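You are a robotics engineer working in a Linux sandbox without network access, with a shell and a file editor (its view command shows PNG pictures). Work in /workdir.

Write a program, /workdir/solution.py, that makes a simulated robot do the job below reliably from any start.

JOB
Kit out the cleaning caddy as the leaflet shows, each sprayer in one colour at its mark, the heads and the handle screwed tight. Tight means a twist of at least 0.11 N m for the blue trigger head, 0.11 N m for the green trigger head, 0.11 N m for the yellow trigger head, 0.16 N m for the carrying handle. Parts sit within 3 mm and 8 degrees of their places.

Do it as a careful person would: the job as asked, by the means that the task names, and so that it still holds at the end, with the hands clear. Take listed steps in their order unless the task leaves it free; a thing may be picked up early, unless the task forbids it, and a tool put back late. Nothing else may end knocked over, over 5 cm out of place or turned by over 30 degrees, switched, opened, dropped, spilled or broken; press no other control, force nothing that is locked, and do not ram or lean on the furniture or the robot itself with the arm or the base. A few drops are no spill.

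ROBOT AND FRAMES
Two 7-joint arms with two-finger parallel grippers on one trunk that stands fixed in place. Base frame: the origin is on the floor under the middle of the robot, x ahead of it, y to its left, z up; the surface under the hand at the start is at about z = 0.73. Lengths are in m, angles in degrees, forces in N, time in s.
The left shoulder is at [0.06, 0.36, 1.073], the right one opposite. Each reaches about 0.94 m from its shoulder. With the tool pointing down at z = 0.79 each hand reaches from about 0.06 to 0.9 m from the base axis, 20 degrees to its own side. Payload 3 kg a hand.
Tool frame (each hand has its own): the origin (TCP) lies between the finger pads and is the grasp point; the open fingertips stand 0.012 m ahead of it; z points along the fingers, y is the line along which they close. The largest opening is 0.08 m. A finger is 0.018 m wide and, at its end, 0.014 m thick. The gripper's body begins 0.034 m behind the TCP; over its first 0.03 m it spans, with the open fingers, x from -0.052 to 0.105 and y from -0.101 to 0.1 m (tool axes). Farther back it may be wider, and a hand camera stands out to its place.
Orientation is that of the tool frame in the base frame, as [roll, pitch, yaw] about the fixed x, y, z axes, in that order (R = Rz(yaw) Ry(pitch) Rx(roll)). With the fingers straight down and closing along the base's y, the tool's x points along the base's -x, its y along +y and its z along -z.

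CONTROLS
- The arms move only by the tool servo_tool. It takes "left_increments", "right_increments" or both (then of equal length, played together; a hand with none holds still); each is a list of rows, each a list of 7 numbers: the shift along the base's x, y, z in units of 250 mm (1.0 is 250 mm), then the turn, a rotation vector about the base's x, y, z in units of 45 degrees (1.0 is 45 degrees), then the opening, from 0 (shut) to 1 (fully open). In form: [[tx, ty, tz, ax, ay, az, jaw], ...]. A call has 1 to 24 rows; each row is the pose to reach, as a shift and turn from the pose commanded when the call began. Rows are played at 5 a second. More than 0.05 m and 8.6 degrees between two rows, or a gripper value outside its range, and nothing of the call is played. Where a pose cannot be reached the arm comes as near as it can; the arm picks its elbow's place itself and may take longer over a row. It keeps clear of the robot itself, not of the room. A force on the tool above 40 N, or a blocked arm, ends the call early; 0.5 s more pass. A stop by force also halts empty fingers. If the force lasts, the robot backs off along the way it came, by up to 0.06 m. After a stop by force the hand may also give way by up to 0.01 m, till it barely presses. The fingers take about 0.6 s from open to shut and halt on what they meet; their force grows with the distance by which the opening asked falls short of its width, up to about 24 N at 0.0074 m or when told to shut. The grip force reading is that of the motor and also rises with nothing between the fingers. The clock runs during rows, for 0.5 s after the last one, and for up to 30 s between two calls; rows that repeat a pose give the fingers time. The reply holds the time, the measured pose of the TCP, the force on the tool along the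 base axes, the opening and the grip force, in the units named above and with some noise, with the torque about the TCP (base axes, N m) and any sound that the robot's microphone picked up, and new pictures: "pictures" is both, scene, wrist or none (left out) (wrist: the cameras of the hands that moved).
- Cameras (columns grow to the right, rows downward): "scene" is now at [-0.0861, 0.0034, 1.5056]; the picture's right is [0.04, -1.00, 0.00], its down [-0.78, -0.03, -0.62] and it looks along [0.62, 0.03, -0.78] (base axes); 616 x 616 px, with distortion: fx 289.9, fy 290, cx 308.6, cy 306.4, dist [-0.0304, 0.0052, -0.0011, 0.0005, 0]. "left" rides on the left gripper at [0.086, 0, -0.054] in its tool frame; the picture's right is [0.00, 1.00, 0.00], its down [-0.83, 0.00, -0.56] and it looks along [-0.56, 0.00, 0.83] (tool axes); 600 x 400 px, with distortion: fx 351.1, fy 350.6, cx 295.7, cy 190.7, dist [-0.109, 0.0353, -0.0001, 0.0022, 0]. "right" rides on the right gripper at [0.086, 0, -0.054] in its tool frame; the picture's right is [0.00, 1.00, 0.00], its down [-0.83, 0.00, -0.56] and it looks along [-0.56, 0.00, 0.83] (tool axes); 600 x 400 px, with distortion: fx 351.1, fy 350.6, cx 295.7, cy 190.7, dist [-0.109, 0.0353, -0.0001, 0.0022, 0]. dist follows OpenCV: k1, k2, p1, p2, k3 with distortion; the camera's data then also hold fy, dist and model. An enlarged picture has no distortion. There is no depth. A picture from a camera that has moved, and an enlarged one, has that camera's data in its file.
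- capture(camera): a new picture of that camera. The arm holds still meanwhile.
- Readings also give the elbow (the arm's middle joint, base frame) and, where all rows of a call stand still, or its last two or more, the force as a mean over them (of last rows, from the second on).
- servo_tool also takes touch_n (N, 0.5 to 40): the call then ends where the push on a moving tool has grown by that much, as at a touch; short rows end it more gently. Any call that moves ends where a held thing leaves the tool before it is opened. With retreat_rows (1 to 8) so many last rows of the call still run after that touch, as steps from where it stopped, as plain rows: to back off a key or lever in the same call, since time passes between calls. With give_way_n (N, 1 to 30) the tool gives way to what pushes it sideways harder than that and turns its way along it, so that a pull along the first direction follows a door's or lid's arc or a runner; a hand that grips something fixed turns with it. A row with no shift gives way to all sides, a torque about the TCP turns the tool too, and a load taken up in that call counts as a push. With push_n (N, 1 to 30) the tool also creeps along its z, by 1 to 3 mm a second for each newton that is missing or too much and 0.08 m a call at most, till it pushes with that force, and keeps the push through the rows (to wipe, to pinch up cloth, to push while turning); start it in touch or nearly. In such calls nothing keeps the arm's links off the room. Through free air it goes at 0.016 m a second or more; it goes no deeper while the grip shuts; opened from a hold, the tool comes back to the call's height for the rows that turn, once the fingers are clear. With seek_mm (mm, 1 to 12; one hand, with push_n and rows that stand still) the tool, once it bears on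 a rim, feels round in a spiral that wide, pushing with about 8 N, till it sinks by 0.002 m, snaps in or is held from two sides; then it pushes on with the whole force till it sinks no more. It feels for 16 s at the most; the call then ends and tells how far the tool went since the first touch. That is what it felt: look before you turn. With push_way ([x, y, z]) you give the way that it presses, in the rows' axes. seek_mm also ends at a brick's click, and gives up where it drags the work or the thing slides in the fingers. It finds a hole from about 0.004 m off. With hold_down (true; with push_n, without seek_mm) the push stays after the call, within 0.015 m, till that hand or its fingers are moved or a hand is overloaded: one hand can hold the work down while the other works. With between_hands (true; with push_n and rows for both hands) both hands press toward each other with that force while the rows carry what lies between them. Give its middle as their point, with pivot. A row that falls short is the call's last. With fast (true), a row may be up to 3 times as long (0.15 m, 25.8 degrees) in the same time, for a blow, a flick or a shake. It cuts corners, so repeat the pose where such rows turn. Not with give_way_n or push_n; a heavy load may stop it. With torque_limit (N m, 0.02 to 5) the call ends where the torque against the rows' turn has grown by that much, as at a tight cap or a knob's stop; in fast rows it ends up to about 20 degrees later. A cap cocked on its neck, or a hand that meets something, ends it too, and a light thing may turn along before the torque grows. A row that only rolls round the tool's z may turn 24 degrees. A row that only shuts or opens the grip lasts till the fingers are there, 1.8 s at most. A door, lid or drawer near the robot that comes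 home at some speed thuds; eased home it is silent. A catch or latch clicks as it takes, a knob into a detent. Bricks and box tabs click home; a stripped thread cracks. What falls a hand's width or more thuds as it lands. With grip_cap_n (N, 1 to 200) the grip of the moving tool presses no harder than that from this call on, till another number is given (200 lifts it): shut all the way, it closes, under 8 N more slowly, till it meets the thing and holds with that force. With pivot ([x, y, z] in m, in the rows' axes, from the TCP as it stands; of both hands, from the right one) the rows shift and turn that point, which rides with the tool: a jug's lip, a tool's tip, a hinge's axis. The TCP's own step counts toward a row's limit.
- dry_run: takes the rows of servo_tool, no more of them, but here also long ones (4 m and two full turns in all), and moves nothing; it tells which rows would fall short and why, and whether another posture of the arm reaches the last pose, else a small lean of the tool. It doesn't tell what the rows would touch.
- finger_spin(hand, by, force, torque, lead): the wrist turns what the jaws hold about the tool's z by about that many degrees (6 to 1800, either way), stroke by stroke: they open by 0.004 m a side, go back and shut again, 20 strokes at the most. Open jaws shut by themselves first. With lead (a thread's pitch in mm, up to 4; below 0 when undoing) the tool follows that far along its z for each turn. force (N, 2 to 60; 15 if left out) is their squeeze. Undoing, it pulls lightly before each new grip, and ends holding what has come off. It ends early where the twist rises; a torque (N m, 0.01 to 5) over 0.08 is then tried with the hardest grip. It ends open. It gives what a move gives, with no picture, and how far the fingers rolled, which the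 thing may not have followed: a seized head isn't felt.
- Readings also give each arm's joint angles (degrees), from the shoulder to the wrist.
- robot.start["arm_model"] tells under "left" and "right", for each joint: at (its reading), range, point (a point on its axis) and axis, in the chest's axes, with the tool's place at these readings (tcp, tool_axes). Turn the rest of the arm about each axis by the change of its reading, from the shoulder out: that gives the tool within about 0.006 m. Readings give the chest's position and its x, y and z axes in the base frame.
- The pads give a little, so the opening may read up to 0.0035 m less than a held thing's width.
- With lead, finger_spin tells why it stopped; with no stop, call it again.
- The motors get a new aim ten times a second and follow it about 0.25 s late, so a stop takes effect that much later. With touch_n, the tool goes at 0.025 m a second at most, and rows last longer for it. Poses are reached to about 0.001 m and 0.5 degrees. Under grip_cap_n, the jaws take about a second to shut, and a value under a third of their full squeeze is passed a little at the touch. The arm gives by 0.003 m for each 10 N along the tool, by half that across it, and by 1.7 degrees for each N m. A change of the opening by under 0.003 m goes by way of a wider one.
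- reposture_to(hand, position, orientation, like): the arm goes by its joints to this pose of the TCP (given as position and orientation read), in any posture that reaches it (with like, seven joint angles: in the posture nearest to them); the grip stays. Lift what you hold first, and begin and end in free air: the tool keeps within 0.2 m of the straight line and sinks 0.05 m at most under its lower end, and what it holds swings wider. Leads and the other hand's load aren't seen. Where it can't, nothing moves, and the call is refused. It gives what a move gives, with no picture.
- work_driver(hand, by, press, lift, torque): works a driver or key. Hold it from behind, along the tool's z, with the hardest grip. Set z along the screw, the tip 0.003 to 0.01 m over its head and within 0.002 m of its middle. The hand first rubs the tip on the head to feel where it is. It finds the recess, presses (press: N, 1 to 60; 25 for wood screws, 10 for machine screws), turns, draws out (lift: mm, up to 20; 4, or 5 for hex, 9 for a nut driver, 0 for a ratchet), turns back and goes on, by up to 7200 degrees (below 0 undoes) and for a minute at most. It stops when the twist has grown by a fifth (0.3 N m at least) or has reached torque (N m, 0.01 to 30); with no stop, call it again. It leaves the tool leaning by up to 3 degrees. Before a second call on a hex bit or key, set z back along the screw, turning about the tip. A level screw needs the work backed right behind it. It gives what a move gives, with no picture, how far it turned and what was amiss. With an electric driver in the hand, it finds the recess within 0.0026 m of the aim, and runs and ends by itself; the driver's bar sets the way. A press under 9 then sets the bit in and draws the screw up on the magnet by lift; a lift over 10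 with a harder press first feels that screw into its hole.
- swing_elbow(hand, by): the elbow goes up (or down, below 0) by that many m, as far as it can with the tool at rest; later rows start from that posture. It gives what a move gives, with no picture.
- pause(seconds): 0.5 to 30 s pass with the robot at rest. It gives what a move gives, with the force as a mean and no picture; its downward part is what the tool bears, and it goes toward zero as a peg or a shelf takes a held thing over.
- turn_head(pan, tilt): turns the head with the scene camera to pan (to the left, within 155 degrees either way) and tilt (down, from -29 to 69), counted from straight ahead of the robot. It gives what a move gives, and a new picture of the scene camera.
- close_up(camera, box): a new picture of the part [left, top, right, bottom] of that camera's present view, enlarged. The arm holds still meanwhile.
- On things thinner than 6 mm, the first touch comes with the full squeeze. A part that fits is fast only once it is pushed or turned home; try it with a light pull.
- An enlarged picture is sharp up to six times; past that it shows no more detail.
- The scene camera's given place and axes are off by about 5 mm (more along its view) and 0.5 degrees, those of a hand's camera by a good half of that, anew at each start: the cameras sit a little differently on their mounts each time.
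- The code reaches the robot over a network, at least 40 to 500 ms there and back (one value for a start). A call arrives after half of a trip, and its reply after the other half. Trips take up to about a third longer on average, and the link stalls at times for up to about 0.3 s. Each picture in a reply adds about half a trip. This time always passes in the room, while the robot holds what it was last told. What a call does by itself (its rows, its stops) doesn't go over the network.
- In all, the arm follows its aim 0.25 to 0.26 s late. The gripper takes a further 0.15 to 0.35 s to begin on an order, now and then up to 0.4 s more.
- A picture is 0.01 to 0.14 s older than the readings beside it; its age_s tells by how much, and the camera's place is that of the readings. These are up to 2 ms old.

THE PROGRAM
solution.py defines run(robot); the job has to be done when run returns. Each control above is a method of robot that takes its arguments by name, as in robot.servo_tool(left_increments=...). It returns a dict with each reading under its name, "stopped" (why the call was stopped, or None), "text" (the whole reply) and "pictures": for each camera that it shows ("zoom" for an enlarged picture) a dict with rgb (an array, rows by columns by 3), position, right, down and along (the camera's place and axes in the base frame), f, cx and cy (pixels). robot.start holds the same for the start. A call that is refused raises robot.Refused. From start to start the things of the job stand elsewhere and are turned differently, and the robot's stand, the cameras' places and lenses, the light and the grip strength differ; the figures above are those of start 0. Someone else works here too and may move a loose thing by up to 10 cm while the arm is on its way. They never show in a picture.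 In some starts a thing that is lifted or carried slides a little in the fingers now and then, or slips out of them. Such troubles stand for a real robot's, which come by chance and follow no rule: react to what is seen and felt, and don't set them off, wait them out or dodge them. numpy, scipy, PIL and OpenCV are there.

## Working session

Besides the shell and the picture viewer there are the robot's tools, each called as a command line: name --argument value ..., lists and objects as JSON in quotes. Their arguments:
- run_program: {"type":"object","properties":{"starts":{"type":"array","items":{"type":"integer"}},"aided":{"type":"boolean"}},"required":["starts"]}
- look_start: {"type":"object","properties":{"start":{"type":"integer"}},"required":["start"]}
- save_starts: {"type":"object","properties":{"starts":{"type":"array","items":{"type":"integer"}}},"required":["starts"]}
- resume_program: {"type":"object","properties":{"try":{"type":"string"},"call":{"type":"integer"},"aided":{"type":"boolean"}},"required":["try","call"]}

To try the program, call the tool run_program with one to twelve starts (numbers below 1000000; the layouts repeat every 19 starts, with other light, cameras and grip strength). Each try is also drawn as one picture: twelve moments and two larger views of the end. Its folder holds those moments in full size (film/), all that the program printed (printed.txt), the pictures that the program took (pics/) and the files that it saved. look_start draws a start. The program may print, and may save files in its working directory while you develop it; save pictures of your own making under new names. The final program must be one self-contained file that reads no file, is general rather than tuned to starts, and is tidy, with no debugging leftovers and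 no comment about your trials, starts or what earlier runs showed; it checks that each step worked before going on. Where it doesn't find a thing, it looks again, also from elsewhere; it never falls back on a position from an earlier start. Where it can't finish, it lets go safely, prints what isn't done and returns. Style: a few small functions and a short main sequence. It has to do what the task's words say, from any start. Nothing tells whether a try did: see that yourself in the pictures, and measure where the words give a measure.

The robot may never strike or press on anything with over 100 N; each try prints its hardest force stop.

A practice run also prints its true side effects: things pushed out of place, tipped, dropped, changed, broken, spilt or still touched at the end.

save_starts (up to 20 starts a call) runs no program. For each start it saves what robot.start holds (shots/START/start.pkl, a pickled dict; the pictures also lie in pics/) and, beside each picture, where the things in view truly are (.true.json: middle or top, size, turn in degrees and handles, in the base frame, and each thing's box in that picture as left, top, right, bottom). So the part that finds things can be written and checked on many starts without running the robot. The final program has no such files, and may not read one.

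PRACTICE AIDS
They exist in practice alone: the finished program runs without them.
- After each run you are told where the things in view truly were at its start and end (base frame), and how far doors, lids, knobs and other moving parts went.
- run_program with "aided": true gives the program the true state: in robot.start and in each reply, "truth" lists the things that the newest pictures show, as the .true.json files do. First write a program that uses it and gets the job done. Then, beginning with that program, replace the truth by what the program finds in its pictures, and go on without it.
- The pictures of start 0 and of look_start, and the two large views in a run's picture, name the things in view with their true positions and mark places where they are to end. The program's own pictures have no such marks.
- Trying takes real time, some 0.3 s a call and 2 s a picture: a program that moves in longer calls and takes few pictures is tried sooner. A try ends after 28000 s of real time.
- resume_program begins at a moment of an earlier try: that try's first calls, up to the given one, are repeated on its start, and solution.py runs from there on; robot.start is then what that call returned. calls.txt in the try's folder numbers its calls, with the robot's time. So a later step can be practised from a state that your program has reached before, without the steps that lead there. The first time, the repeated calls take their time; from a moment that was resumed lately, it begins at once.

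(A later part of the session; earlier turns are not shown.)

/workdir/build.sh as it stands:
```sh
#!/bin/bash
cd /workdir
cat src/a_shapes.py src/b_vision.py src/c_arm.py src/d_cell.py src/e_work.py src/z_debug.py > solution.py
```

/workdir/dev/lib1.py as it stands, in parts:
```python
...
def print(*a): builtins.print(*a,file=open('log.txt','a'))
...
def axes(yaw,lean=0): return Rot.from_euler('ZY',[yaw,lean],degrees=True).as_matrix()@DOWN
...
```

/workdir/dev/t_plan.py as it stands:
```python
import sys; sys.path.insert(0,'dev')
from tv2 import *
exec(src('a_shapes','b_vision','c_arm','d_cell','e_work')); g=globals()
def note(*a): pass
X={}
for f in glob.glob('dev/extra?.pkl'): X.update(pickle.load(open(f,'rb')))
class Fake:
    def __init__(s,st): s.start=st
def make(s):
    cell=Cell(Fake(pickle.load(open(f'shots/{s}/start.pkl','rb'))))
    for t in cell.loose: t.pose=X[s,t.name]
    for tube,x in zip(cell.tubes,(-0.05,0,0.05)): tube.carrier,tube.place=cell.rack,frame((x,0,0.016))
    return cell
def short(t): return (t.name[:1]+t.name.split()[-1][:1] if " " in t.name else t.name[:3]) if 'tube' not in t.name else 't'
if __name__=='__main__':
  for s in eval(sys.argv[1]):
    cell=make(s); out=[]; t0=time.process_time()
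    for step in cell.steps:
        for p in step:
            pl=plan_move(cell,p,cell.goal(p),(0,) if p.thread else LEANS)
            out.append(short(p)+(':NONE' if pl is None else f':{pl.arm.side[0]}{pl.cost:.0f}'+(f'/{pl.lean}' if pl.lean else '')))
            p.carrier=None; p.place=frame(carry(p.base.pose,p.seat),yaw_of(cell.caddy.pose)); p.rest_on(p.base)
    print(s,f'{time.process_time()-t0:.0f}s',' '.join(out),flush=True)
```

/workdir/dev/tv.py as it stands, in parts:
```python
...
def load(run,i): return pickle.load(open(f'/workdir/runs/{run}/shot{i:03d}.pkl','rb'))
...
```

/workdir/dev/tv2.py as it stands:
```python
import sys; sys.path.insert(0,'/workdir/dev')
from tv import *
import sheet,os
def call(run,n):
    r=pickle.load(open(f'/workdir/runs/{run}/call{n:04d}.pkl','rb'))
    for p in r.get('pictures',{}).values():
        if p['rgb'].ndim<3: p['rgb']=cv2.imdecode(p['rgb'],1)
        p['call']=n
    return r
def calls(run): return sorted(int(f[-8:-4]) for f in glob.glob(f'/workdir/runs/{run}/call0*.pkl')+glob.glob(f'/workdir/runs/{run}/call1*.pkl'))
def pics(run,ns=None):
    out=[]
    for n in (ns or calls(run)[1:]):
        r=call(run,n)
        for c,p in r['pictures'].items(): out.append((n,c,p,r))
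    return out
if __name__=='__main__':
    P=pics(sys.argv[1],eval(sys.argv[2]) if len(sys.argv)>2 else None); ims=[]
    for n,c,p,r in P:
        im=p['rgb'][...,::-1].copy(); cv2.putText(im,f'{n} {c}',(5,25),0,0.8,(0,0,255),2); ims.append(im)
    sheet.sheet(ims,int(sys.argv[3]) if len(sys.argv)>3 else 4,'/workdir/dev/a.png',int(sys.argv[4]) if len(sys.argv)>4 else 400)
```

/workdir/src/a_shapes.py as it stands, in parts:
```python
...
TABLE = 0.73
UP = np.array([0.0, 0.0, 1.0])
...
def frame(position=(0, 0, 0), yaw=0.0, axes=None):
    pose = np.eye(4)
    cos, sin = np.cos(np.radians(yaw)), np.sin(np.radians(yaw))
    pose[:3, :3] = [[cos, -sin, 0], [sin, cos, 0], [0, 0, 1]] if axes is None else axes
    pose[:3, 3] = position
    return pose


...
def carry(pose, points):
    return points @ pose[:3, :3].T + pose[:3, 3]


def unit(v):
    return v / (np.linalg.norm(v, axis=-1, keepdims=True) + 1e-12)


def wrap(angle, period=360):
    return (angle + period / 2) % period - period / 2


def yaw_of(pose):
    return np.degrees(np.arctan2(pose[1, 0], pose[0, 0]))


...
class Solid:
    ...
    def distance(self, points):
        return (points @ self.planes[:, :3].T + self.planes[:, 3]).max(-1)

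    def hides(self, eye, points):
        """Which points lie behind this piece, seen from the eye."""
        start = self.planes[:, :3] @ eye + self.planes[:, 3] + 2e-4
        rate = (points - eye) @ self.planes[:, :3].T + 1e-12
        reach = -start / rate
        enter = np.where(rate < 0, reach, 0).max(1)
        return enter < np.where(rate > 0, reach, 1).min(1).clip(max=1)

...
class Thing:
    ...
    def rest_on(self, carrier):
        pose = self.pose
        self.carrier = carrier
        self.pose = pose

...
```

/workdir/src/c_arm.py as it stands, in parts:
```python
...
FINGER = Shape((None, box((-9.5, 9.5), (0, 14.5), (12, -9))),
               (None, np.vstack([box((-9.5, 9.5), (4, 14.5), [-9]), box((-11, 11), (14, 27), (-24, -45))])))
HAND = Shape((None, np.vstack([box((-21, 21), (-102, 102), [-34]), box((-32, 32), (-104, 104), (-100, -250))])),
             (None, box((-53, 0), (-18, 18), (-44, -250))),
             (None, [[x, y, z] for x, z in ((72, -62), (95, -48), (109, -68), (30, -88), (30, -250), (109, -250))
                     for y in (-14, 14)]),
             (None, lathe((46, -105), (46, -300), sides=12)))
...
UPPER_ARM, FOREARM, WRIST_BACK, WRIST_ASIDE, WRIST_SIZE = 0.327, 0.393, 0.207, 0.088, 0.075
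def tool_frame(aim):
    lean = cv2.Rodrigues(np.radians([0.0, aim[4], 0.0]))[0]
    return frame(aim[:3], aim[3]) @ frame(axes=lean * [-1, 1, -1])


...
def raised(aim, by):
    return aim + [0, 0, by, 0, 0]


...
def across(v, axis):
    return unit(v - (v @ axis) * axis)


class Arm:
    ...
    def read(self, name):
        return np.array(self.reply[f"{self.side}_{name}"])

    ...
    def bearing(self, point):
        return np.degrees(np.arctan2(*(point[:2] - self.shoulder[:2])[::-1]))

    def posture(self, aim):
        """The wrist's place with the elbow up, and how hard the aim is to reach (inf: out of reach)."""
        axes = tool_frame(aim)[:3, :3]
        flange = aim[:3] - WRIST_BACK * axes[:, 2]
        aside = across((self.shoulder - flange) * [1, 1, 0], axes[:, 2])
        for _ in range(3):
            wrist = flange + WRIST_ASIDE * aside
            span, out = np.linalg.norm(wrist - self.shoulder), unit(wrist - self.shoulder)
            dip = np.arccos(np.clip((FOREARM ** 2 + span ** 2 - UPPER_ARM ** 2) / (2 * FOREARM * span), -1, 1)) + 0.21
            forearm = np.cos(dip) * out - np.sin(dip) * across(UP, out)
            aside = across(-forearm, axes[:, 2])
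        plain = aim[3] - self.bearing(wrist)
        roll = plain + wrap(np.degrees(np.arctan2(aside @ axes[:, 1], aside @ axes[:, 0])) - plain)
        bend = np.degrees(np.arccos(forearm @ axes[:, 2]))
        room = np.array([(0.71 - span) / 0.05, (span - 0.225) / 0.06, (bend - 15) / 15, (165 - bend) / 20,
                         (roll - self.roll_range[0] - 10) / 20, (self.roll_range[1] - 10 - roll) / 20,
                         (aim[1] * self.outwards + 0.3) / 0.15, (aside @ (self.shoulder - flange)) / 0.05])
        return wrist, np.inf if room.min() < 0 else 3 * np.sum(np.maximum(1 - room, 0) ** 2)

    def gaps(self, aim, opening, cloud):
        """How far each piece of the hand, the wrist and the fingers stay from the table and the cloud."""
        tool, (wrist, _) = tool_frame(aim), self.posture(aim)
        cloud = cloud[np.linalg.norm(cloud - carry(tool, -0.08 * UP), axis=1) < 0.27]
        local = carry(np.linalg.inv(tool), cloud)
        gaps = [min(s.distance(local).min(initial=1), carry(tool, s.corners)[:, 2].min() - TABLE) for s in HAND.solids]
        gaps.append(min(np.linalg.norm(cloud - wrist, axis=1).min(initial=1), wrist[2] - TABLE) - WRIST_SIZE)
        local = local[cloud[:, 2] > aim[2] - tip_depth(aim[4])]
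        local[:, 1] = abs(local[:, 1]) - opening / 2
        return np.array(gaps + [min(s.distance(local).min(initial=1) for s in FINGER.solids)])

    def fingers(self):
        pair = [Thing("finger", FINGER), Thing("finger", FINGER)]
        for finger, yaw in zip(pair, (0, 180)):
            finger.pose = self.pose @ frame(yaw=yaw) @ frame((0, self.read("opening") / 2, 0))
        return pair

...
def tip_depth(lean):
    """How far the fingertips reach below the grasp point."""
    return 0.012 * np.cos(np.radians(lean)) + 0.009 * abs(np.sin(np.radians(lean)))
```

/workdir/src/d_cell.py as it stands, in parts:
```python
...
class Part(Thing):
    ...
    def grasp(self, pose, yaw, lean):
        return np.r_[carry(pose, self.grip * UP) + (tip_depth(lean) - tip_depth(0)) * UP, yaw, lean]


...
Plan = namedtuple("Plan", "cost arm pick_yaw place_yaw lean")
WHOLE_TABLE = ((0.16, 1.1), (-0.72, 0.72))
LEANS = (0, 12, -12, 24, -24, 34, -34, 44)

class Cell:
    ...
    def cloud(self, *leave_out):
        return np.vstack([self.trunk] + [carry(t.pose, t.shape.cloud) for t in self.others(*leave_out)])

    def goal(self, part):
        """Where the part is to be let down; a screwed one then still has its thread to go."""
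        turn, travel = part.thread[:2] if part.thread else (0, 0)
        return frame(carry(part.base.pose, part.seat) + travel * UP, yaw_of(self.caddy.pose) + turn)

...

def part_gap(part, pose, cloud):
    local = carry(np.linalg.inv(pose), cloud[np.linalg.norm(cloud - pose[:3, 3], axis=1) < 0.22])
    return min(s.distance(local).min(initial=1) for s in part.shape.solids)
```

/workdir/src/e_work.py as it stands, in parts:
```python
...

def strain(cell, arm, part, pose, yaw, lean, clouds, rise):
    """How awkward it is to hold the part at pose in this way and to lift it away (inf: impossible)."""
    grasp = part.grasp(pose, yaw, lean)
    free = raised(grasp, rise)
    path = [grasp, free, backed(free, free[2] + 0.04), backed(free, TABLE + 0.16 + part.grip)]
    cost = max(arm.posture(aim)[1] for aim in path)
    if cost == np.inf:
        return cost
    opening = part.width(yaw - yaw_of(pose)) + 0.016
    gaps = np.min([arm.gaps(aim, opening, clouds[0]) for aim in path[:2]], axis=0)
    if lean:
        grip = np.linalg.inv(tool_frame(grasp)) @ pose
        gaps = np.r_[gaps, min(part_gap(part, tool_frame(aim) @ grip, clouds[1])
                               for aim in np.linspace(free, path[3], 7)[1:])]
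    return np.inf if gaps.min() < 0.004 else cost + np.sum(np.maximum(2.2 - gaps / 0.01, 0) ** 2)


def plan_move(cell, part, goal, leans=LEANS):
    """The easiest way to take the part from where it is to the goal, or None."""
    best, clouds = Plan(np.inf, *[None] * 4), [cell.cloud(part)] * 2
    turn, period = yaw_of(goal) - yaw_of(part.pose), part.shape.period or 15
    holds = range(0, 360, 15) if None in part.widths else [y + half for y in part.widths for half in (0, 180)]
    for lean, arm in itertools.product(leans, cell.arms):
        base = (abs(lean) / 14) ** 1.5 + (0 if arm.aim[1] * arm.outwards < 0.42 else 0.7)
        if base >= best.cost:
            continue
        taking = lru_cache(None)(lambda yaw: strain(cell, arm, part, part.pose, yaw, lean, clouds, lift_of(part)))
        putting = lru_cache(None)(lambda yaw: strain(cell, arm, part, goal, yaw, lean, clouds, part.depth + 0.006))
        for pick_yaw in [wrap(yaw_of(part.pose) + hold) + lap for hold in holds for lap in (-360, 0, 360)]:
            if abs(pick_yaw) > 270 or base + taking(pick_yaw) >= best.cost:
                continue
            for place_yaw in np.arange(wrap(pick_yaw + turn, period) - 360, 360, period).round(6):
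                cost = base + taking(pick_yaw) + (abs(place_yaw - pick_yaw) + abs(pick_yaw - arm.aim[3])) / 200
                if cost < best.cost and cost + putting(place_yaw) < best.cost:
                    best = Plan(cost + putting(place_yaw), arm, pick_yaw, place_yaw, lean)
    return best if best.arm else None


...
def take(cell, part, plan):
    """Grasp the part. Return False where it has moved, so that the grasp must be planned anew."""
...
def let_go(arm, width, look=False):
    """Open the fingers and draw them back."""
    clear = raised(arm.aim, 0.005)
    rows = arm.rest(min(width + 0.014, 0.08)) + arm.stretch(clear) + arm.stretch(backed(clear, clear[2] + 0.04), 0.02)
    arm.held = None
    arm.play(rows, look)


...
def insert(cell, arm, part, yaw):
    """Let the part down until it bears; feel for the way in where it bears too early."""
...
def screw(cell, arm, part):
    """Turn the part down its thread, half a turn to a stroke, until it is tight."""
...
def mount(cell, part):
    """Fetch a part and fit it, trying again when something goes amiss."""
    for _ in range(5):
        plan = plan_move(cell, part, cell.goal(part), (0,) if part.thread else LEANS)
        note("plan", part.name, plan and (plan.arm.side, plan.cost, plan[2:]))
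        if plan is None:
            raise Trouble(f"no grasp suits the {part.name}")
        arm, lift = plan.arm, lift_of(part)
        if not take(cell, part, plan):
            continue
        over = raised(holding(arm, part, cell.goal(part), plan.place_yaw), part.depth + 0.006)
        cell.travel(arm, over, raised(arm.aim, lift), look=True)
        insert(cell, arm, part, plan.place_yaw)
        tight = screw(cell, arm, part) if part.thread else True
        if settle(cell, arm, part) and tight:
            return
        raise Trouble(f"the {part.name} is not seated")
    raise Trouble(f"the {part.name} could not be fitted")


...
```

```bash
cd /workdir && cat > dev/t1.py <<'E'
import sys; sys.path.insert(0,'dev')
from t_plan import *
st=pickle.load(open('shots/0/start.pkl','rb'))
print(st['arm_model']['right']['range'])
def why(cell,p):
    cl=cell.cloud(p); goal=cell.goal(p)
    for arm in cell.arms:
        for nm,pose in (('pick',p.pose),('put',goal)):
            o=[]
            for h in (0,180):
                y=wrap(yaw_of(pose)+h); gr=p.grasp(pose,y,0); w,c=arm.posture(gr)
                o.append(f'yaw {y:.0f} span {np.linalg.norm(w-arm.shoulder):.3f} c {c:.1f} up {arm.posture(raised(gr,0.16))[1]:.1f} gaps {(arm.gaps(gr,0.036,cl)*1000).round().astype(int).clip(max=99)}')
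            print('  ',arm.side,nm,pose[:2,3],*o)
for s in (3,8,9):
    cell=make(s)
    for step in cell.steps[:4]:
        for p in step:
            if p.thread and p.name[0]!='b': print(s,p.name); why(cell,p)
            p.carrier=None; p.place=frame(carry(p.base.pose,p.seat),yaw_of(cell.caddy.pose)); p.rest_on(p.base)
E
python dev/t1.py
```

```text
[[-164.0, 164.0], [-99.0, 99.0], [-164.0, 164.0], [6.0, 174.0], [-164.0, 164.0], [-33.0, 179.0], [-209.0, 119.0]]
3 green trigger head
   left pick [ 0.4  -0.38] yaw 156 span 0.730 c inf up inf gaps [26 88 42 97 99 68] yaw -24 span 0.730 c inf up inf gaps [26 53 92 97 99 68]
   left put [ 0.41 -0.01] yaw 112 span 0.423 c inf up inf gaps [57 67 34 99 99 61] yaw -68 span 0.423 c 0.0 up 0.0 gaps [57 41 57 99 99 61]
   right pick [ 0.4  -0.38] yaw 156 span 0.268 c inf up 0.5 gaps [26 88 42 97 67 68] yaw -24 span 0.268 c inf up 0.5 gaps [26 53 92 97 67 68]
   right put [ 0.41 -0.01] yaw 112 span 0.409 c 0.0 up 0.0 gaps [57 67 34 99 99 61] yaw -68 span 0.409 c inf up inf gaps [57 41 57 99 99 61]
3 yellow trigger head
   left pick [ 0.46 -0.24] yaw 40 span 0.641 c 1.4 up 1.4 gaps [-7 57 63 37 29 48] yaw -140 span 0.641 c 1.1 up 1.1 gaps [-7 57 46 37 29 48]
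   left put [0.4  0.09] yaw 112 span 0.347 c inf up inf gaps [57 67 34 99 99 61] yaw -68 span 0.347 c 0.1 up 0.0 gaps [57 41 99 99 99 61]
   right pick [ 0.46 -0.24] yaw 40 span 0.346 c inf up 0.0 gaps [-7 57 63 37 86 48] yaw -140 span 0.346 c inf up inf gaps [-7 57 46 37 86 48]
   right put [0.4  0.09] yaw 112 span 0.476 c 0.0 up 0.0 gaps [57 67 34 99 99 61] yaw -68 span 0.476 c inf up inf gaps [57 41 99 99 99 61]
8 green trigger head
   left pick [ 0.45 -0.32] yaw 8 span 0.700 c inf up inf gaps [18 42 54 89 99 19] yaw -172 span 0.700 c inf up inf gaps [18 42 51 89 99 19]
   left put [0.48 0.09] yaw -80 span 0.415 c 0.0 up 0.0 gaps [57 67 34 99 99 61] yaw 100 span 0.415 c inf up inf gaps [57 41 57 99 99 61]
   right pick [ 0.45 -0.32] yaw 8 span 0.314 c inf up 0.0 gaps [18 42 54 89 99 19] yaw -172 span 0.314 c inf up inf gaps [18 42 51 89 99 19]
   right put [0.48 0.09] yaw -80 span 0.525 c inf up inf gaps [57 67 34 99 99 61] yaw 100 span 0.525 c 0.0 up 0.0 gaps [57 41 57 99 99 61]
8 yellow trigger head
   left pick [ 0.29 -0.04] yaw -177 span 0.385 c inf up 0.0 gaps [20 62 46 91 99 54] yaw 3 span 0.385 c inf up 0.0 gaps [20 58 88 91 99 54]
   left put [ 0.47 -0.01] yaw -80 span 0.469 c 0.0 up 0.0 gaps [27 56 34 96 99 57] yaw 100 span 0.469 c inf up inf gaps [27 41 60 96 99 57]
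   right pick [ 0.29 -0.04] yaw -177 span 0.315 c inf up inf gaps [20 62 46 91 99 54] yaw 3 span 0.315 c inf up 0.0 gaps [20 58 88 91 99 54]
   right put [ 0.47 -0.01] yaw -80 span 0.450 c inf up inf gaps [27 56 34 96 99 57] yaw 100 span 0.450 c 0.0 up 0.0 gaps [27 41 60 96 99 57]
9 green trigger head
   left pick [ 0.39 -0.41] yaw 158 span 0.757 c inf up inf gaps [32 36 92 93 99 39] yaw -22 span 0.757 c inf up inf gaps [32 48 45 93 99 39]
   left put [0.6 0. ] yaw -72 span 0.561 c 0.0 up 0.0 gaps [57 67 34 99 99 61] yaw 108 span 0.561 c inf up inf gaps [57 41 57 99 99 61]
   right pick [ 0.39 -0.41] yaw 158 span 0.264 c inf up 0.7 gaps [32 36 92 93 63 39] yaw -22 span 0.264 c inf up 0.7 gaps [32 48 45 93 63 39]
   right put [0.6 0. ] yaw -72 span 0.566 c 2.2 up 2.2 gaps [57 67 34 99 99 61] yaw 108 span 0.566 c 0.0 up 0.0 gaps [57 41 57 99 99 61]
9 yellow trigger head
   left pick [ 0.35 -0.32] yaw 86 span 0.662 c inf up inf gaps [45 88 92 99 99 97] yaw -94 span 0.662 c inf up inf gaps [45 88 92 99 99 97]
   left put [ 0.61 -0.1 ] yaw -72 span 0.624 c 0.0 up 0.0 gaps [57 67 34 99 99 61] yaw 108 span 0.624 c inf up inf gaps [57 41 59 99 99 61]
   right pick [ 0.35 -0.32] yaw 86 span 0.228 c inf up inf gaps [45 88 92 99 25 97] yaw -94 span 0.228 c inf up inf gaps [45 88 92 99 25 97]
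   right put [ 0.61 -0.1 ] yaw -72 span 0.520 c 0.6 up 0.6 gaps [57 67 34 99 99 61] yaw 108 span 0.520 c 0.0 up 0.0 gaps [57 41 59 99 99 61]
```

```bash
cd /workdir && python - <<'E'
s=open('src/c_arm.py').read()
a=s.index('        aside = across((self.shoulder'); b=s.index('    def gaps(')
s=s[:a]+'''        aside = home = across(self.shoulder - flange, axes[:, 2])
        for _ in range(2):
            wrist = flange + WRIST_ASIDE * aside
            span, out = np.linalg.norm(wrist - self.shoulder), unit(wrist - self.shoulder)
            dip = np.arccos(np.clip((FOREARM ** 2 + span ** 2 - UPPER_ARM ** 2) / (2 * FOREARM * span), -1, 1)) + 0.21
            forearm = np.cos(dip) * out - np.sin(dip) * across(UP, out)
            aside = across(0.3 * home + forearm * np.sign(forearm @ home), axes[:, 2])
        plain = aim[3] - self.bearing(wrist)
        roll = plain + wrap(np.degrees(np.arctan2(aside @ axes[:, 1], aside @ axes[:, 0])) - plain)
        bend = np.degrees(np.arctan2(-forearm @ aside, forearm @ axes[:, 2]))
        room = np.array([(0.71 - span) / 0.05, (span - 0.225) / 0.05, (bend + 22) / 25, (165 - bend) / 20,
                         (roll - self.roll_range[0] - 10) / 20, (self.roll_range[1] - 10 - roll) / 20,
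                         (aim[1] * self.outwards + 0.35) / 0.2])
        self.debug = span, bend, roll
        return wrist, np.inf if room.min() < 0 else 3 * np.sum(np.maximum(1 - room, 0) ** 2)

'''+s[b:]
open('src/c_arm.py','w').write(s)
E
cat > dev/t1.py <<'E'
import sys; sys.path.insert(0,'dev')
from t_plan import *
cell=make(0)
for step in cell.steps:
    for p in step:
        if p.name=='funnel': break
        p.carrier=None; p.place=frame(carry(p.base.pose,p.seat),yaw_of(cell.caddy.pose)); p.rest_on(p.base)
cl=cell.cloud(p); goal=cell.goal(p); arm=cell.arms[1]
for lean in (-55,-44,-34,-24,24,34,44,55):
    o=[]
    for y in range(0,360,10):
        gr=p.grasp(goal,yaw_of(cell.caddy.pose)+y,lean)
        gaps=np.min([arm.gaps(a,0.027,cl) for a in (gr,raised(gr,0.014))],0)
        if gaps.min()>-0.002: o.append(f'{y}:{gaps.min()*1000:.0f}[{gaps.argmin()}]')
    print(lean,*o)
E
python dev/t1.py
```

```text
-55 60:3[0] 70:10[0] 80:13[1] 90:15[5] 100:11[5] 110:12[5] 120:15[0] 130:15[0] 140:7[0] 150:-1[0]
-44 70:3[1] 80:6[1] 90:8[1] 100:9[1] 110:10[1] 120:11[1] 130:11[1] 140:4[0]
-34 90:-0[1] 100:1[1] 110:2[1] 120:3[1] 130:3[1] 140:2[0]
-24
24 260:-2[2]
34 250:-1[0] 260:-2[2]
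44 250:0[2] 260:-1[2]
55 240:3[0] 250:3[2] 260:4[2] 270:5[2] 280:6[2] 290:6[2] 300:7[2] 310:6[2] 320:6[2] 330:-1[0]
```

```bash
cd /workdir && python - <<'E'
s=open('src/c_arm.py').read()
a=s.index('    def gaps('); b=s.index('    def fingers(')
s=s[:a]+'''    def gaps(self, aim, opening, cloud):
        """How far each piece of the hand, the wrist and the fingers stay from the table and the cloud."""
        tool, (wrist, _) = tool_frame(aim), self.posture(aim)
        local = carry(np.linalg.inv(tool), cloud)
        gaps = [min(s.gap(local), carry(tool, s.corners)[:, 2].min() - TABLE) for s in HAND.solids]
        high = cloud[cloud[:, 2] > wrist[2] - 0.11]
        gaps.append(min(np.linalg.norm(high - wrist, axis=1).min(initial=1), wrist[2] - TABLE) - WRIST_SIZE)
        local = local[cloud[:, 2] > aim[2] - tip_depth(aim[4])]
        local[:, 1] = abs(local[:, 1]) - opening / 2
        return np.array(gaps + [min(s.gap(local) for s in FINGER.solids)])

'''+s[b:]
open('src/c_arm.py','w').write(s)
s=open('src/a_shapes.py').read()
s=s.replace('''    def hides(self, eye, points):
        """Which points lie behind''','''    def gap(self, points):
        """How far the nearest of the points is, told up to 0.035 m."""
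        for axis, (low, high) in enumerate(zip(self.corners.min(0) - 0.035, self.corners.max(0) + 0.035)):
            points = points[(points[:, axis] > low) & (points[:, axis] < high)]
        return self.distance(points).min(initial=0.035)

    def hides(self, eye, points):
        """Which points lie behind''')
open('src/a_shapes.py','w').write(s)
s=open('src/d_cell.py').read()
a=s.index('def part_gap')
s=s[:a]+'''def part_gap(part, pose, cloud):
    local = carry(np.linalg.inv(pose), cloud)
    return min(s.gap(local) for s in part.shape.solids)


def nearby(cloud, point, within=0.3):
    return cloud[np.linalg.norm((cloud - point)[:, :2], axis=1) < within]
'''
s=s.replace("LEANS = (0, 12, -12, 24, -24, 34, -34, 44)","LEANS = (0, 12, -12, 24, -24, 34, -34, 44, -44, -50, 55)")
open('src/d_cell.py','w').write(s)
s=open('src/e_work.py').read()
s=s.replace('''def strain(cell, arm, part, pose, yaw, lean, clouds, rise):''','''def strain(arm, part, pose, yaw, lean, cloud, rise):''').replace("clouds[0]","cloud").replace("clouds[1]","cloud")
s=s.replace('''    best, clouds = Plan(np.inf, *[None] * 4), [cell.cloud(part)] * 2
''','''    best, cloud = Plan(np.inf, *[None] * 4), cell.cloud(part)
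    here, there = nearby(cloud, part.pose[:3, 3]), nearby(cloud, goal[:3, 3])
''').replace("strain(cell, arm, part, part.pose, yaw, lean, clouds,","strain(arm, part, part.pose, yaw, lean, here,").replace("strain(cell, arm, part, goal, yaw, lean, clouds,","strain(arm, part, goal, yaw, lean, there,")
open('src/e_work.py','w').write(s)
E
sed -i 's/,(0,) if p.thread else LEANS)/)/' dev/t_plan.py
cat > dev/plan.sh <<'E'
export OMP_NUM_THREADS=1 OPENBLAS_NUM_THREADS=1; (python dev/t_plan.py "range(7)" > dev/o1.txt 2>&1 & python dev/t_plan.py "range(7,14)" > dev/o2.txt 2>&1; wait); cat dev/o1.txt dev/o2.txt
E
bash dev/plan.sh
```

```text
0 13s bb:l0 gb:l0 yb:l0 br:l1 gr:l1 yr:l1 t:l0 t:l0 t:l0 bh:r1 gh:r1 yh:r12/34 han:r0 bru:r4 pum:r7/34 fun:l12/55
1 10s bb:l1 gb:l2 yb:l1 br:l5/24 gr:l2 yr:l2 t:l1 t:l1 t:l1 bh:r0 gh:l4 yh:r1 han:r0 bru:r2/-12 pum:l10/44 fun:r8/-44
2 9s bb:l0 gb:l0 yb:l0 br:l1 gr:r4 yr:l1 t:l0 t:l0 t:l0 bh:r6/24 gh:r5/12 yh:l6/-12 han:r1 bru:l2/-12 pum:NONE fun:r12/55
3 8s bb:l0 gb:l0 yb:l1/12 br:l4/24 gr:l1 yr:l1 t:l0 t:l0 t:l0 bh:l1 gh:r1 yh:r6/-12 han:r0 bru:l2/-12 pum:r6/34 fun:NONE
4 8s bb:l0 gb:l0 yb:l1/12 br:l1 gr:l1 yr:l1 t:l0 t:l0 t:l0 bh:l15/-34 gh:r1 yh:l3 han:l0 bru:r2 pum:l7/-34 fun:r13/55
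5 12s bb:l2/12 gb:l1 yb:l0 br:r2 gr:l1 yr:r3 t:l0 t:l0 t:l0 bh:l5 gh:r1 yh:l1 han:r1 bru:r5/24 pum:l9/34 fun:l11/-44
6 8s bb:l0 gb:l0 yb:l0 br:l1 gr:r1 yr:r3 t:l0 t:l0 t:l0 bh:r5/12 gh:r1 yh:l2 han:r1 bru:r2/-12 pum:NONE fun:r8/-44
7 8s bb:l5/34 gb:l0 yb:r0 br:l1 gr:l1 yr:l3/12 t:l0 t:l0 t:l0 bh:l9/24 gh:l3 yh:l3 han:l0 bru:r2/-12 pum:NONE fun:r8/-44
8 11s bb:l0 gb:l0 yb:l1/12 br:l1 gr:l4 yr:r3 t:l0 t:l0 t:l0 bh:l7/24 gh:r2 yh:r1 han:r0 bru:r2/-12 pum:r7/34 fun:r12/55
9 10s bb:r1 gb:r1 yb:r0 br:l2 gr:r1 yr:r1 t:l1 t:l1 t:l1 bh:r1 gh:r1 yh:r7/24 han:r1 bru:r2/-12 pum:r7/34 fun:l13/55
10 8s bb:l0 gb:l3/-24 yb:l0 br:l1 gr:l1 yr:l1 t:l0 t:l0 t:l0 bh:r0 gh:r0 yh:r0 han:r0 bru:r2/-12 pum:r6/-34 fun:r8/-44
11 9s bb:l0 gb:r0 yb:l0 br:l3/12 gr:r1 yr:r1 t:r0 t:l0 t:l0 bh:r8/-12 gh:r6/24 yh:l2 han:r1 bru:r2/-12 pum:r6/-34 fun:r9/-44
12 10s bb:l0 gb:l0 yb:l0 br:l1 gr:l1 yr:l1 t:l0 t:l0 t:l0 bh:r0 gh:r0 yh:l0 han:r0 bru:r7 pum:r6/34 fun:r9/-44
13 10s bb:l0 gb:l0 yb:r0 br:l1 gr:l1 yr:r1 t:l0 t:l0 t:l0 bh:r9/34 gh:l4 yh:r6/12 han:r1 bru:r3/-12 pum:NONE fun:NONE
```

```bash
cd /workdir && python - <<'E'
s=open('src/e_work.py').read()
s=s.replace('''plan_move(cell, part, cell.goal(part), (0,) if part.thread else LEANS)''','''plan_move(cell, part, cell.goal(part))''')
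s=s.replace('''        tight = screw(cell, arm, part) if part.thread else True
''','''        if part.thread and plan.lean:
            part.rest_on(part.base)
            let_go(arm, float(arm.read("opening")))
            plan = plan_move(cell, part, part.pose, (0,))
            arm = plan.arm
            take(cell, part, plan)
        tight = screw(cell, arm, part) if part.thread else True
''')
open('src/e_work.py','w').write(s)
E
./build.sh; python -c "import solution"
```

```text
(no output)
```

run_program --starts '[10,12]' --aided true

```text
start 10: the program ran to its end; ended at 93 s after 22 calls; force stops 0; side effects: caddy bottle blue is still touched; picture: runs/014_start10/film.png
truly, at the start (base frame, m): cleaning caddy middle [0.589, -0.071, 0.751], turned 8.0 degrees; blue-banded bottle middle [0.608, 0.083, 0.782], turned 82.0 degrees; blue neck ring middle [0.597, 0.451, 0.734], turned -128.0 degrees; dip tube middle [0.767, 0.215, 0.797], turned -118.0 degrees; green-banded bottle middle [0.89, 0.275, 0.782], turned -110.0 degrees; green neck ring middle [0.512, 0.115, 0.734], turned 146.0 degrees; dip tube middle [0.744, 0.171, 0.797], turned -118.0 degrees; yellow-banded bottle middle [0.708, 0.311, 0.782], turned 95.0 degrees; yellow neck ring middle [0.485, 0.198, 0.734], turned 54.0 degrees; dip tube middle [0.721, 0.126, 0.797], turned -118.0 degrees; pumice block middle [0.685, -0.348, 0.748], turned 1.0 degrees; round scrubbing brush middle [0.472, -0.448, 0.76], turned 170.0 degrees; small orange funnel middle [0.677, -0.223, 0.759], turned -113.0 degrees; blue trigger head middle [0.484, -0.338, 0.756], turned -17.0 degrees; green trigger head middle [0.685, -0.5, 0.756], turned 24.0 degrees; yellow trigger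 head middle [0.555, -0.26, 0.756], turned -34.0 degrees
truly, at the end (base frame, m): cleaning caddy middle [0.589, -0.071, 0.751], turned 8.0 degrees; blue-banded bottle middle [0.484, -0.047, 0.818], turned 97.0 degrees; green-banded bottle middle [0.89, 0.275, 0.782], turned -110.0 degrees; green neck ring middle [0.512, 0.115, 0.734], turned 146.0 degrees; yellow-banded bottle middle [0.708, 0.311, 0.782], turned 95.0 degrees; yellow neck ring middle [0.485, 0.198, 0.734], turned 54.0 degrees; dip tube middle [0.721, 0.126, 0.797], turned -118.0 degrees; pumice block middle [0.685, -0.348, 0.748], turned 1.0 degrees; round scrubbing brush middle [0.472, -0.448, 0.76], turned 170.0 degrees; small orange funnel middle [0.677, -0.223, 0.759], turned -113.0 degrees; blue trigger head middle [0.484, -0.338, 0.756], turned -17.0 degrees; green trigger head middle [0.685, -0.5, 0.756], turned 24.0 degrees; yellow trigger head middle [0.555, -0.26, 0.756], turned -34.0 degrees; carrying handle middle [0.79, -0.341, 0.807], turned -135.0 degrees; tube rack middle [0.744, 0.171, 0.783], turned -118.0 degrees
place_yaw)
    ~~~~~~^^^^^^^^^^^^^^^^^^^^^^^^^^^^^^^^^
  File "solution.py", line 1091, in insert
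    trim = line_up(cell, arm, part, yaw)
  File "solution.py", line 1078, in line_up
    arm.move(aim, step=0.01, look=rough)
    ~~~~~~~~^^^^^^^^^^^^^^^^^^^^^^^^^^^^
  File "solution.py", line 720, in move
    return self.play(rows or self.rest(), look, **options)
           ~~~~~~~~~^^^^^^^^^^^^^^^^^^^^^^^^^^^^^^^^^^^^^^
  File "solution.py", line 675, in play
    rows = rows + rows[-1:] * look
                  ~~~~~~~~~~^~~~~~
TypeError: can't multiply sequence by non-int of type 'numpy.bool'

start 12: the program ran to its end; ended at 83 s after 22 calls; force stops 0; side effects: caddy bottle blue is still touched; picture: runs/014_start12/film.png
truly, at the start (base frame, m): cleaning caddy middle [0.645, -0.006, 0.751], turned 25.0 degrees; blue-banded bottle middle [0.478, 0.211, 0.782], turned 18.0 degrees; blue neck ring middle [0.43, 0.069, 0.734], turned 108.0 degrees; dip tube middle [0.676, 0.293, 0.797], turned -98.0 degrees; green-banded bottle middle [0.505, 0.328, 0.782], turned 160.0 degrees; green neck ring middle [0.514, 0.471, 0.734], turned 39.0 degrees; dip tube middle [0.669, 0.244, 0.797], turned -98.0 degrees; yellow-banded bottle middle [0.767, 0.304, 0.782], turned 131.0 degrees; yellow neck ring middle [0.418, 0.325, 0.734], turned -178.0 degrees; dip tube middle [0.662, 0.194, 0.797], turned -98.0 degrees; pumice block middle [0.589, -0.312, 0.748], turned -109.0 degrees; round scrubbing brush middle [0.564, -0.408, 0.76], turned 82.0 degrees; small orange funnel middle [0.515, -0.272, 0.759], turned 19.0 degrees; blue trigger head middle [0.398, -0.273, 0.756], turned -24.0 degrees; green trigger head middle [0.439, -0.386, 0.756], turned -23.0 degrees; yellow trigger head middle [0.48, -0.18, 0.756], turned 10.0 degrees
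truly, at the end (base frame, m): cleaning caddy middle [0.645, -0.006, 0.751], turned 25.0 degrees; blue-banded bottle middle [0.535, -0.014, 0.818], turned 25.0 degrees; blue neck ring middle [0.43, 0.069, 0.734], turned 108.0 degrees; green-banded bottle middle [0.505, 0.328, 0.782], turned 160.0 degrees; green neck ring middle [0.514, 0.471, 0.734], turned 39.0 degrees; dip tube middle [0.669, 0.244, 0.797], turned -98.0 degrees; yellow-banded bottle middle [0.767, 0.304, 0.782], turned 131.0 degrees; yellow neck ring middle [0.418, 0.325, 0.734], turned -178.0 degrees; dip tube middle [0.662, 0.194, 0.797], turned -98.0 degrees; pumice block middle [0.589, -0.312, 0.748], turned -109.0 degrees; round scrubbing brush middle [0.564, -0.408, 0.76], turned 82.0 degrees; small orange funnel middle [0.515, -0.272, 0.759], turned 19.0 degrees; blue trigger head middle [0.398, -0.273, 0.756], turned -24.0 degrees; green trigger head middle [0.439, -0.386, 0.756], turned -23.0 degrees; yellow trigger head middle [0.48, -0.18, 0.756], turned 10.0 degrees; carrying handle middle [0.704, -0.195, 0.807], turned 6.0 degrees
place_yaw)
    ~~~~~~^^^^^^^^^^^^^^^^^^^^^^^^^^^^^^^^^
  File "solution.py", line 1091, in insert
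    trim = line_up(cell, arm, part, yaw)
  File "solution.py", line 1078, in line_up
    arm.move(aim, step=0.01, look=rough)
    ~~~~~~~~^^^^^^^^^^^^^^^^^^^^^^^^^^^^
  File "solution.py", line 720, in move
    return self.play(rows or self.rest(), look, **options)
           ~~~~~~~~~^^^^^^^^^^^^^^^^^^^^^^^^^^^^^^^^^^^^^^
  File "solution.py", line 675, in play
    rows = rows + rows[-1:] * look
                  ~~~~~~~~~~^~~~~~
TypeError: can't multiply sequence by non-int of type 'numpy.bool'
```

```bash
cd /workdir && sed -i 's/rows = rows + rows\[-1:\] \* look/rows = rows + rows[-1:] if look else rows/' src/c_arm.py && ./build.sh && grep -v "^\[1[18] \|^\[[0-9] \|^\[1[0-7] " runs/014_start12/log.txt | cut -c1-220 | head -24; grep "cpu" runs/014_start1*/log.txt
```

```text
[19 73] L 12  p [0.4795,0.2136,0.8638] o [179.9,0.1,-146.2] F [0.4,-0.9,-0.3] Tz 0.01 w 41.9 q (50 6 -29 148 7 26 48)  
[19 73]   fit blue bottle 1 q 0.65 d [1.1 0.3 0. ] ERR [2.  0.7 0.1] yaw 0.2 tilt 0.0/0 
[19 73]   shows blue bottle 0.62
[20 76] L 11 {'touch_n': 6} p [0.481,0.2126,0.8244] o [179.9,0.1,-146.7] F [0.3,0.1,0.3] Tz 0.02 w 41.9 q (50 14 -27 146 18 21 39)  
[20 76]   fit blue bottle 1 q 0.69 d [0.7 0.2 0. ] ERR [2.7 0.8 0.1] yaw 0.4 tilt 0.0/0 
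[20 76]   shows blue bottle 0.22
[21 79] L 2  p [0.4809,0.2125,0.8245] o [179.9,0.1,-146.7] F [0.3,-0.2,-0.1] Tz 0.01 w 26.7 q (50 14 -27 146 18 21 39)  
[22 83] L 17  p [0.5375,-0.0114,0.8608] o [-179.8,0.1,-139.8] F [0.4,0.3,-0.2] Tz -0.01 w 26.7 q (59 28 -21 115 16 39 67)  
[22 83]   fit caddy 1 q 0.91 d [0.3 0.3 0. ] ERR [0.4 0.7 0. ] yaw 0.2 tilt 0.0/0 
[22 83]   shows caddy 0.47
[22 83]   fit blue bottle 1 q 0.81 d [0.4 0.1 0.1] ERR [2.  1.7 0.5] yaw 0.2 tilt 1.0/0 
[22 83] Traceback (most recent call last):
  File "solution.py", line 1257, in run
    try: _run(_Spy(robot))
         ~~~~^^^^^^^^^^^^^
  File "solution.py", line 1189, in run
    mount(cell, todo[0])
    ~~~~~^^^^^^^^^^^^^^^
  File "solution.py", line 1169, in mount
    insert(cell, arm, part, plan.place_yaw)
    ~~~~~~^^^^^^^^^^^^^^^^^^^^^^^^^^^^^^^^^
  File "solution.py", line 1091, in insert
    trim = line_up(cell, arm, part, yaw)
  File "solution.py", line 1078, in line_up
runs/014_start10/log.txt:[22 92] cpu 26.82
runs/014_start12/log.txt:[22 83] cpu 24.04
```

run_program --starts '[12]' --aided true

```text
start 12: the program ran to its end; ended at 288 s after 88 calls; force stops 0; side effects: none; picture: runs/015_start12/film.png
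truly, at the start (base frame, m): cleaning caddy middle [0.645, -0.006, 0.751], turned 25.0 degrees; blue-banded bottle middle [0.478, 0.211, 0.782], turned 18.0 degrees; blue neck ring middle [0.43, 0.069, 0.734], turned 108.0 degrees; dip tube middle [0.676, 0.293, 0.797], turned -98.0 degrees; green-banded bottle middle [0.505, 0.328, 0.782], turned 160.0 degrees; green neck ring middle [0.514, 0.471, 0.734], turned 39.0 degrees; dip tube middle [0.669, 0.244, 0.797], turned -98.0 degrees; yellow-banded bottle middle [0.767, 0.304, 0.782], turned 131.0 degrees; yellow neck ring middle [0.418, 0.325, 0.734], turned -178.0 degrees; dip tube middle [0.662, 0.194, 0.797], turned -98.0 degrees; pumice block middle [0.589, -0.312, 0.748], turned -109.0 degrees; round scrubbing brush middle [0.564, -0.408, 0.76], turned 82.0 degrees; small orange funnel middle [0.515, -0.272, 0.759], turned 19.0 degrees; blue trigger head middle [0.398, -0.273, 0.756], turned -24.0 degrees; green trigger head middle [0.439, -0.386, 0.756], turned -23.0 degrees; yellow trigger head middle [0.48, -0.18, 0.756], turned 10.0 degrees
truly, at the end (base frame, m): cleaning caddy middle [0.645, -0.006, 0.751], turned 25.0 degrees; blue-banded bottle middle [0.538, -0.013, 0.79], turned 25.0 degrees; blue neck ring middle [0.538, -0.012, 0.82], turned 105.0 degrees; dip tube middle [0.676, 0.293, 0.797], turned -98.0 degrees; green-banded bottle middle [0.628, 0.03, 0.79], turned 116.0 degrees; green neck ring middle [0.628, 0.03, 0.82], turned 36.0 degrees; dip tube middle [0.669, 0.244, 0.797], turned -98.0 degrees; yellow-banded bottle middle [0.718, 0.073, 0.79], turned 116.0 degrees; yellow neck ring middle [0.719, 0.073, 0.82], turned 176.0 degrees; dip tube middle [0.662, 0.194, 0.797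], turned -98.0 degrees; pumice block middle [0.589, -0.312, 0.748], turned -109.0 degrees; round scrubbing brush middle [0.564, -0.408, 0.76], turned 82.0 degrees; small orange funnel middle [0.515, -0.272, 0.759], turned 19.0 degrees; blue trigger head middle [0.398, -0.273, 0.756], turned -24.0 degrees; green trigger head middle [0.439, -0.386, 0.756], turned -23.0 degrees; yellow trigger head middle [0.48, -0.18, 0.756], turned 10.0 degrees
Stopped: the dip tube of the blue bottle could not be fitted. Not done: dip tube of the blue bottle, dip tube of the green bottle, dip tube of the yellow bottle, blue trigger head, green trigger head, yellow trigger head, handle, brush, pumice, funnel.
```

```bash
cd /workdir && cat > dev/lg.sh <<'E'
#!/bin/bash
# lg.sh run from to [grep]
awk -v a=$2 -v b=$3 '{n=substr($1,2)+0; if (substr($1,1,1)!="[" || (n>=a && n<=b)) print}' runs/$1/log.txt | sed -E 's/ +/ /g; s/\[ /[/g; s/ \]/]/g; s/ o \[[^]]*,([^],]*)\]/ y\1/; s/ q \([^)]*\)//; s/trigger //; s/neck //; s/dip tube of the ([a-z]*) bottle/\1 tube/; s/ tilt 0.0\/0 *$//; s/ 1 q / q/; s/ Tz -?0.0[0-4]//; s/\{.touch_n.: ([0-9.]+)\}/t\1/' | grep -E "${4:-.}" | cut -c1-${W:-170}
E
chmod +x dev/lg.sh; dev/lg.sh 015_start12 22 28; echo ...; dev/lg.sh 015_start12 43 52; echo ...; dev/lg.sh 015_start12 67 74; dev/lg.sh 015_start12 0 99 "settled"
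```

```text
[22 82] L 17 p [0.5373,-0.0111,0.861] y-140.0 F [0.3,0.3,-0.7] w 26.5 
[22 82] fit caddy q0.88 d [-0.1 -0. 0.] ERR [0. 0.6 0.] yaw 0.2
[22 82] shows caddy 0.47
[22 82] fit blue bottle q0.81 d [0.5 -0.3 0.6] ERR [1.1 0.9 0.8] yaw -0.7 tilt 1.1/0 
[23 83] L 1 p [0.5382,-0.01,0.8601] y-140.0 F [-0.9,-0.2,-0.8] w 26.5 
[24 85] L 8 t4 p [0.5389,-0.0097,0.8494] y-140.0 F [-0.2,0.7,-0.1] w 26.5 6 (left hand): the force on the tool changed by as much as was as 
[25 90] L 2 {'push_n': 6, 'seek_mm': 3} p [0.541,-0.0099,0.8331] y-139.9 F [-0.3,-0.3,-0.1] w 26.5 2 (left hand): it sank and bears again, or is held from two sides (the 
[26 93] L 7 p [0.541,-0.0089,0.8779] y-140.0 F [-0.4,0.2,-0.2] w 40.5 
[26 93] fit caddy q0.91 d [0. 0. 0.] ERR [0.1 0.6 0.] yaw 0.2
[26 93] shows caddy 0.54
[26 93] fit blue bottle q0.80 d [2.3 0.6 0.7] ERR [1. 0.5 0.8] yaw -1.0 tilt 1.1/0 
[26 93] settled blue bottle 0.80 [2.32 0.62 0.69] 1.05 -0.20
[26 93] fit blue bottle q0.70 d [1.5 0.3 0.] ERR [1.1 0.5 0.1] yaw -1.1
[26 93] plan green bottle (left 0.25 (42.91 -4.80 0))
[27 96] L 12 p [0.5048,0.3293,0.863] y-137.3 F [0.4,0.0,0.7] w 42.4 
[27 96] fit green bottle q0.59 d [0. 0.1 0.] ERR [0.5 0.6 0.1] yaw -1.0
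[27 96] shows green bottle 0.38
[28 99] L 11 t6 p [0.5054,0.329,0.825] y-141.0 F [0.2,-1.5,0.1] w 42.4 
[28 99] fit green bottle q0.69 d [0.3 0.6 0.] ERR [0.8 1.2 0.1] yaw -0.5
[28 99] shows green bottle 0.07
...
[43 147] L 13 p [0.4302,0.0694,0.7832] y150.2 F [-0.8,0.0,-0.2] w 51.5 
[43 147] fit blue ring q0.71 d [0.1 -0.1 0.] ERR [0.4 0.8 0.1] yaw 0.0
[43 147] shows blue ring 0.81
[44 150] L 11 t6 p [0.4302,0.0703,0.7429] y150.2 F [-0.3,0.4,-0.1] w 51.5 
[44 150] fit blue ring q0.58 d [-0.1 -0.2 0.] ERR [0.3 0.6 0.1] yaw 0.0
[44 150] shows blue ring 0.79
[45 152] L 2 p [0.4302,0.0704,0.7429] y150.2 F [0.9,0.2,0.2] w 37.0 
[46 156] L 14 p [0.5375,-0.0119,0.8611] y145.5 F [0.1,0.1,0.1] w 37.0 
[46 156] fit caddy q0.91 d [-0.2 0.5 0.] ERR [-0.1 0.8 0.] yaw 0.2
[46 156] shows caddy 0.19
[46 156] fit blue bottle q0.74 d [0.3 -1.1 0.] ERR [1.3 -0.5 0.1] yaw -1.1
[46 156] fit blue ring q0.76 d [1.1 -0.4 0.2] ERR [0.8 -0.5 0.4] yaw 0.0 tilt 2.7/0 
[47 157] L 2 p [0.5377,-0.0121,0.8609] y145.6 F [0.0,-0.1,-0.2] w 37.0 
[47 157] fit caddy q0.92 d [-0.1 -0.2 0.] ERR [-0.1 0.5 0.] yaw 0.2
[47 157] shows caddy 0.18
[47 157] fit blue bottle q0.70 d [0. 0. 0.] ERR [1.3 -0.7 0.1] yaw -1.1
[47 157] fit blue ring q0.83 d [-1. 1. 0.8] ERR [-0.2 0.5 1.] yaw 0.0 tilt 0.3/2 
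[48 158] L 1 p [0.5385,-0.013,0.8596] y145.5 F [-0.2,0.0,0.0] w 37.0 
[49 160] L 9 t4 p [0.54,-0.0139,0.8539] y145.5 F [0.2,0.7,-0.3] w 37.0 5 (left hand): the force on the tool changed by as much as was as 
[50 178] L 2 {'push_n': 6, 'seek_mm': 3} p [0.5413,-0.0159,0.8531] y144.1 F [-2.9,2.7,7.2] w 37.0 (the left tool went since the first touch: [0.0011, -0.0018, -0.0009])
[51 179] L 2 p [0.5412,-0.016,0.8565] y145.1 F [0.0,0.9,-0.3] w 37.0 
[51 179] fit caddy q0.90 d [0.4 -0.2 0.] ERR [0.3 0.4 0.] yaw 0.3
[51 179] shows caddy 0.20
[51 179] fit blue bottle q0.70 d [-0.1 0.2 0.] ERR [1.6 -0.8 0.1] yaw -0.0
[51 179] fit blue ring q0.84 d [-0.9 0.4 0.2] ERR [-0.3 0.7 0.8] yaw 0.0 tilt 5.5/7 
[52 180] L 2 p [0.5393,-0.013,0.8567] y146.5 F [-0.4,-0.4,-0.3] w 37.0 
[52 180] fit caddy q0.94 d [-0.1 0.2 0.] ERR [0.2 0.6 0.] yaw 0.2
[52 180] shows caddy 0.19
[52 180] fit blue bottle q0.74 d [0.2 -0.2 0.] ERR [1.7 -0.7 0.1] yaw -0.1
[52 180] fit blue ring q0.77 d [0.4 -0.3 -0.] ERR [-0.1 1. 1.] yaw 0.0 tilt 0.2/2 
...
[67 224] L 9 t4 p [0.6302,0.0326,0.8547] y-140.1 F [-0.2,-0.2,-0.8] w 36.5 5 (left hand): the force on the tool changed by as much as was as 
[68 234] L 2 {'push_n': 6, 'seek_mm': 3} p [0.6301,0.0297,0.8299] y-140.0 F [0.6,0.2,1.7] w 35.9 2 (left hand): it sank and bears again, or is held from two sides (the le
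[69 237] L 7 p [0.6305,0.0309,0.8743] y-140.0 F [-0.5,0.0,-0.4] w 50.0 
[69 237] fit caddy q0.94 d [-0. -0.1 0.] ERR [0.2 0.7 0.] yaw 0.2
[69 237] shows caddy 0.50
[69 237] fit green ring q0.92 d [-0.8 -1.5 1.3] ERR [-0.1 0.3 1.4] yaw 0.0 tilt 2.6/0 
[69 237] settled green ring 0.92 [-0.79 -1.51 1.35] 2.60 -16.52
[69 237] fit green ring q0.88 d [-0.6 -1.4 0.] ERR [0.2 0.6 0.1] yaw 0.0
[69 237] plan yellow ring (left 0.97 (44.45 40.20 0))
[70 241] L 15 p [0.4177,0.3264,0.7842] y-135.6 F [0.2,-0.6,0.5] w 52.2 
[70 241] fit yellow ring q0.82 d [-0.2 -0.1 0.] ERR [-0. 1. 0.1] yaw 0.0
[70 241] shows yellow ring 0.81
[71 244] L 11 t6 p [0.4183,0.3255,0.7439] y-135.6 F [-0.3,0.6,0.6] w 52.2 
[71 244] fit yellow ring q0.60 d [-0.1 -0.2 0.] ERR [-0.1 0.8 0.1] yaw 0.0
[71 244] shows yellow ring 0.79
[72 246] L 2 p [0.4184,0.3255,0.7441] y-135.6 F [-1.2,-0.9,-0.9] w 36.5 
[73 251] L 20 p [0.7186,0.071,0.8608] y-139.9 F [0.2,-0.1,-0.5] w 36.5 
[73 251] fit caddy q0.97 d [-0.8 0.5 0.] ERR [-0.7 1.1 0.] yaw 0.3
[73 251] shows caddy 0.27
[73 251] fit yellow bottle q0.78 d [0.6 1.3 0.] ERR [1.3 1.5 0.1] yaw -0.2
[73 251] fit yellow ring q0.76 d [0.1 0.4 0.7] ERR [0.5 0.1 0.5] yaw 0.0 tilt 2.7/0 
[74 253] L 2 p [0.7191,0.073,0.8611] y-140.0 F [-0.2,-1.2,0.4] w 36.5 
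[74 253] fit caddy q0.95 d [0.5 -0.1 0.] ERR [-0.2 1. 0.] yaw 0.2
[74 253] shows caddy 0.27
[74 253] fit yellow bottle q0.79 d [-0.2 -0.1 0.] ERR [1.7 1.2 0.1] yaw -0.3
[74 253] fit yellow ring q0.85 d [-0.1 -0.1 -0.1] ERR [0.6 0.8 0.7] yaw 0.0 tilt 0.1/3 
[26 93] settled blue bottle 0.80 [2.32 0.62 0.69] 1.05 -0.20
[34 118] settled green bottle 0.77 [1.13 0.5 0.08] 0.71 -0.16
[42 143] settled yellow bottle 0.76 [0.61 -1.52 0.33] 0.87 -0.25
[56 191] settled blue ring 0.95 [-1.32 0.78 1.02] 3.59 -26.19
[69 237] settled green ring 0.92 [-0.79 -1.51 1.35] 2.60 -16.52
[78 262] settled yellow ring 0.95 [0.09 -0.71 0.81] 3.05 -42.88
```

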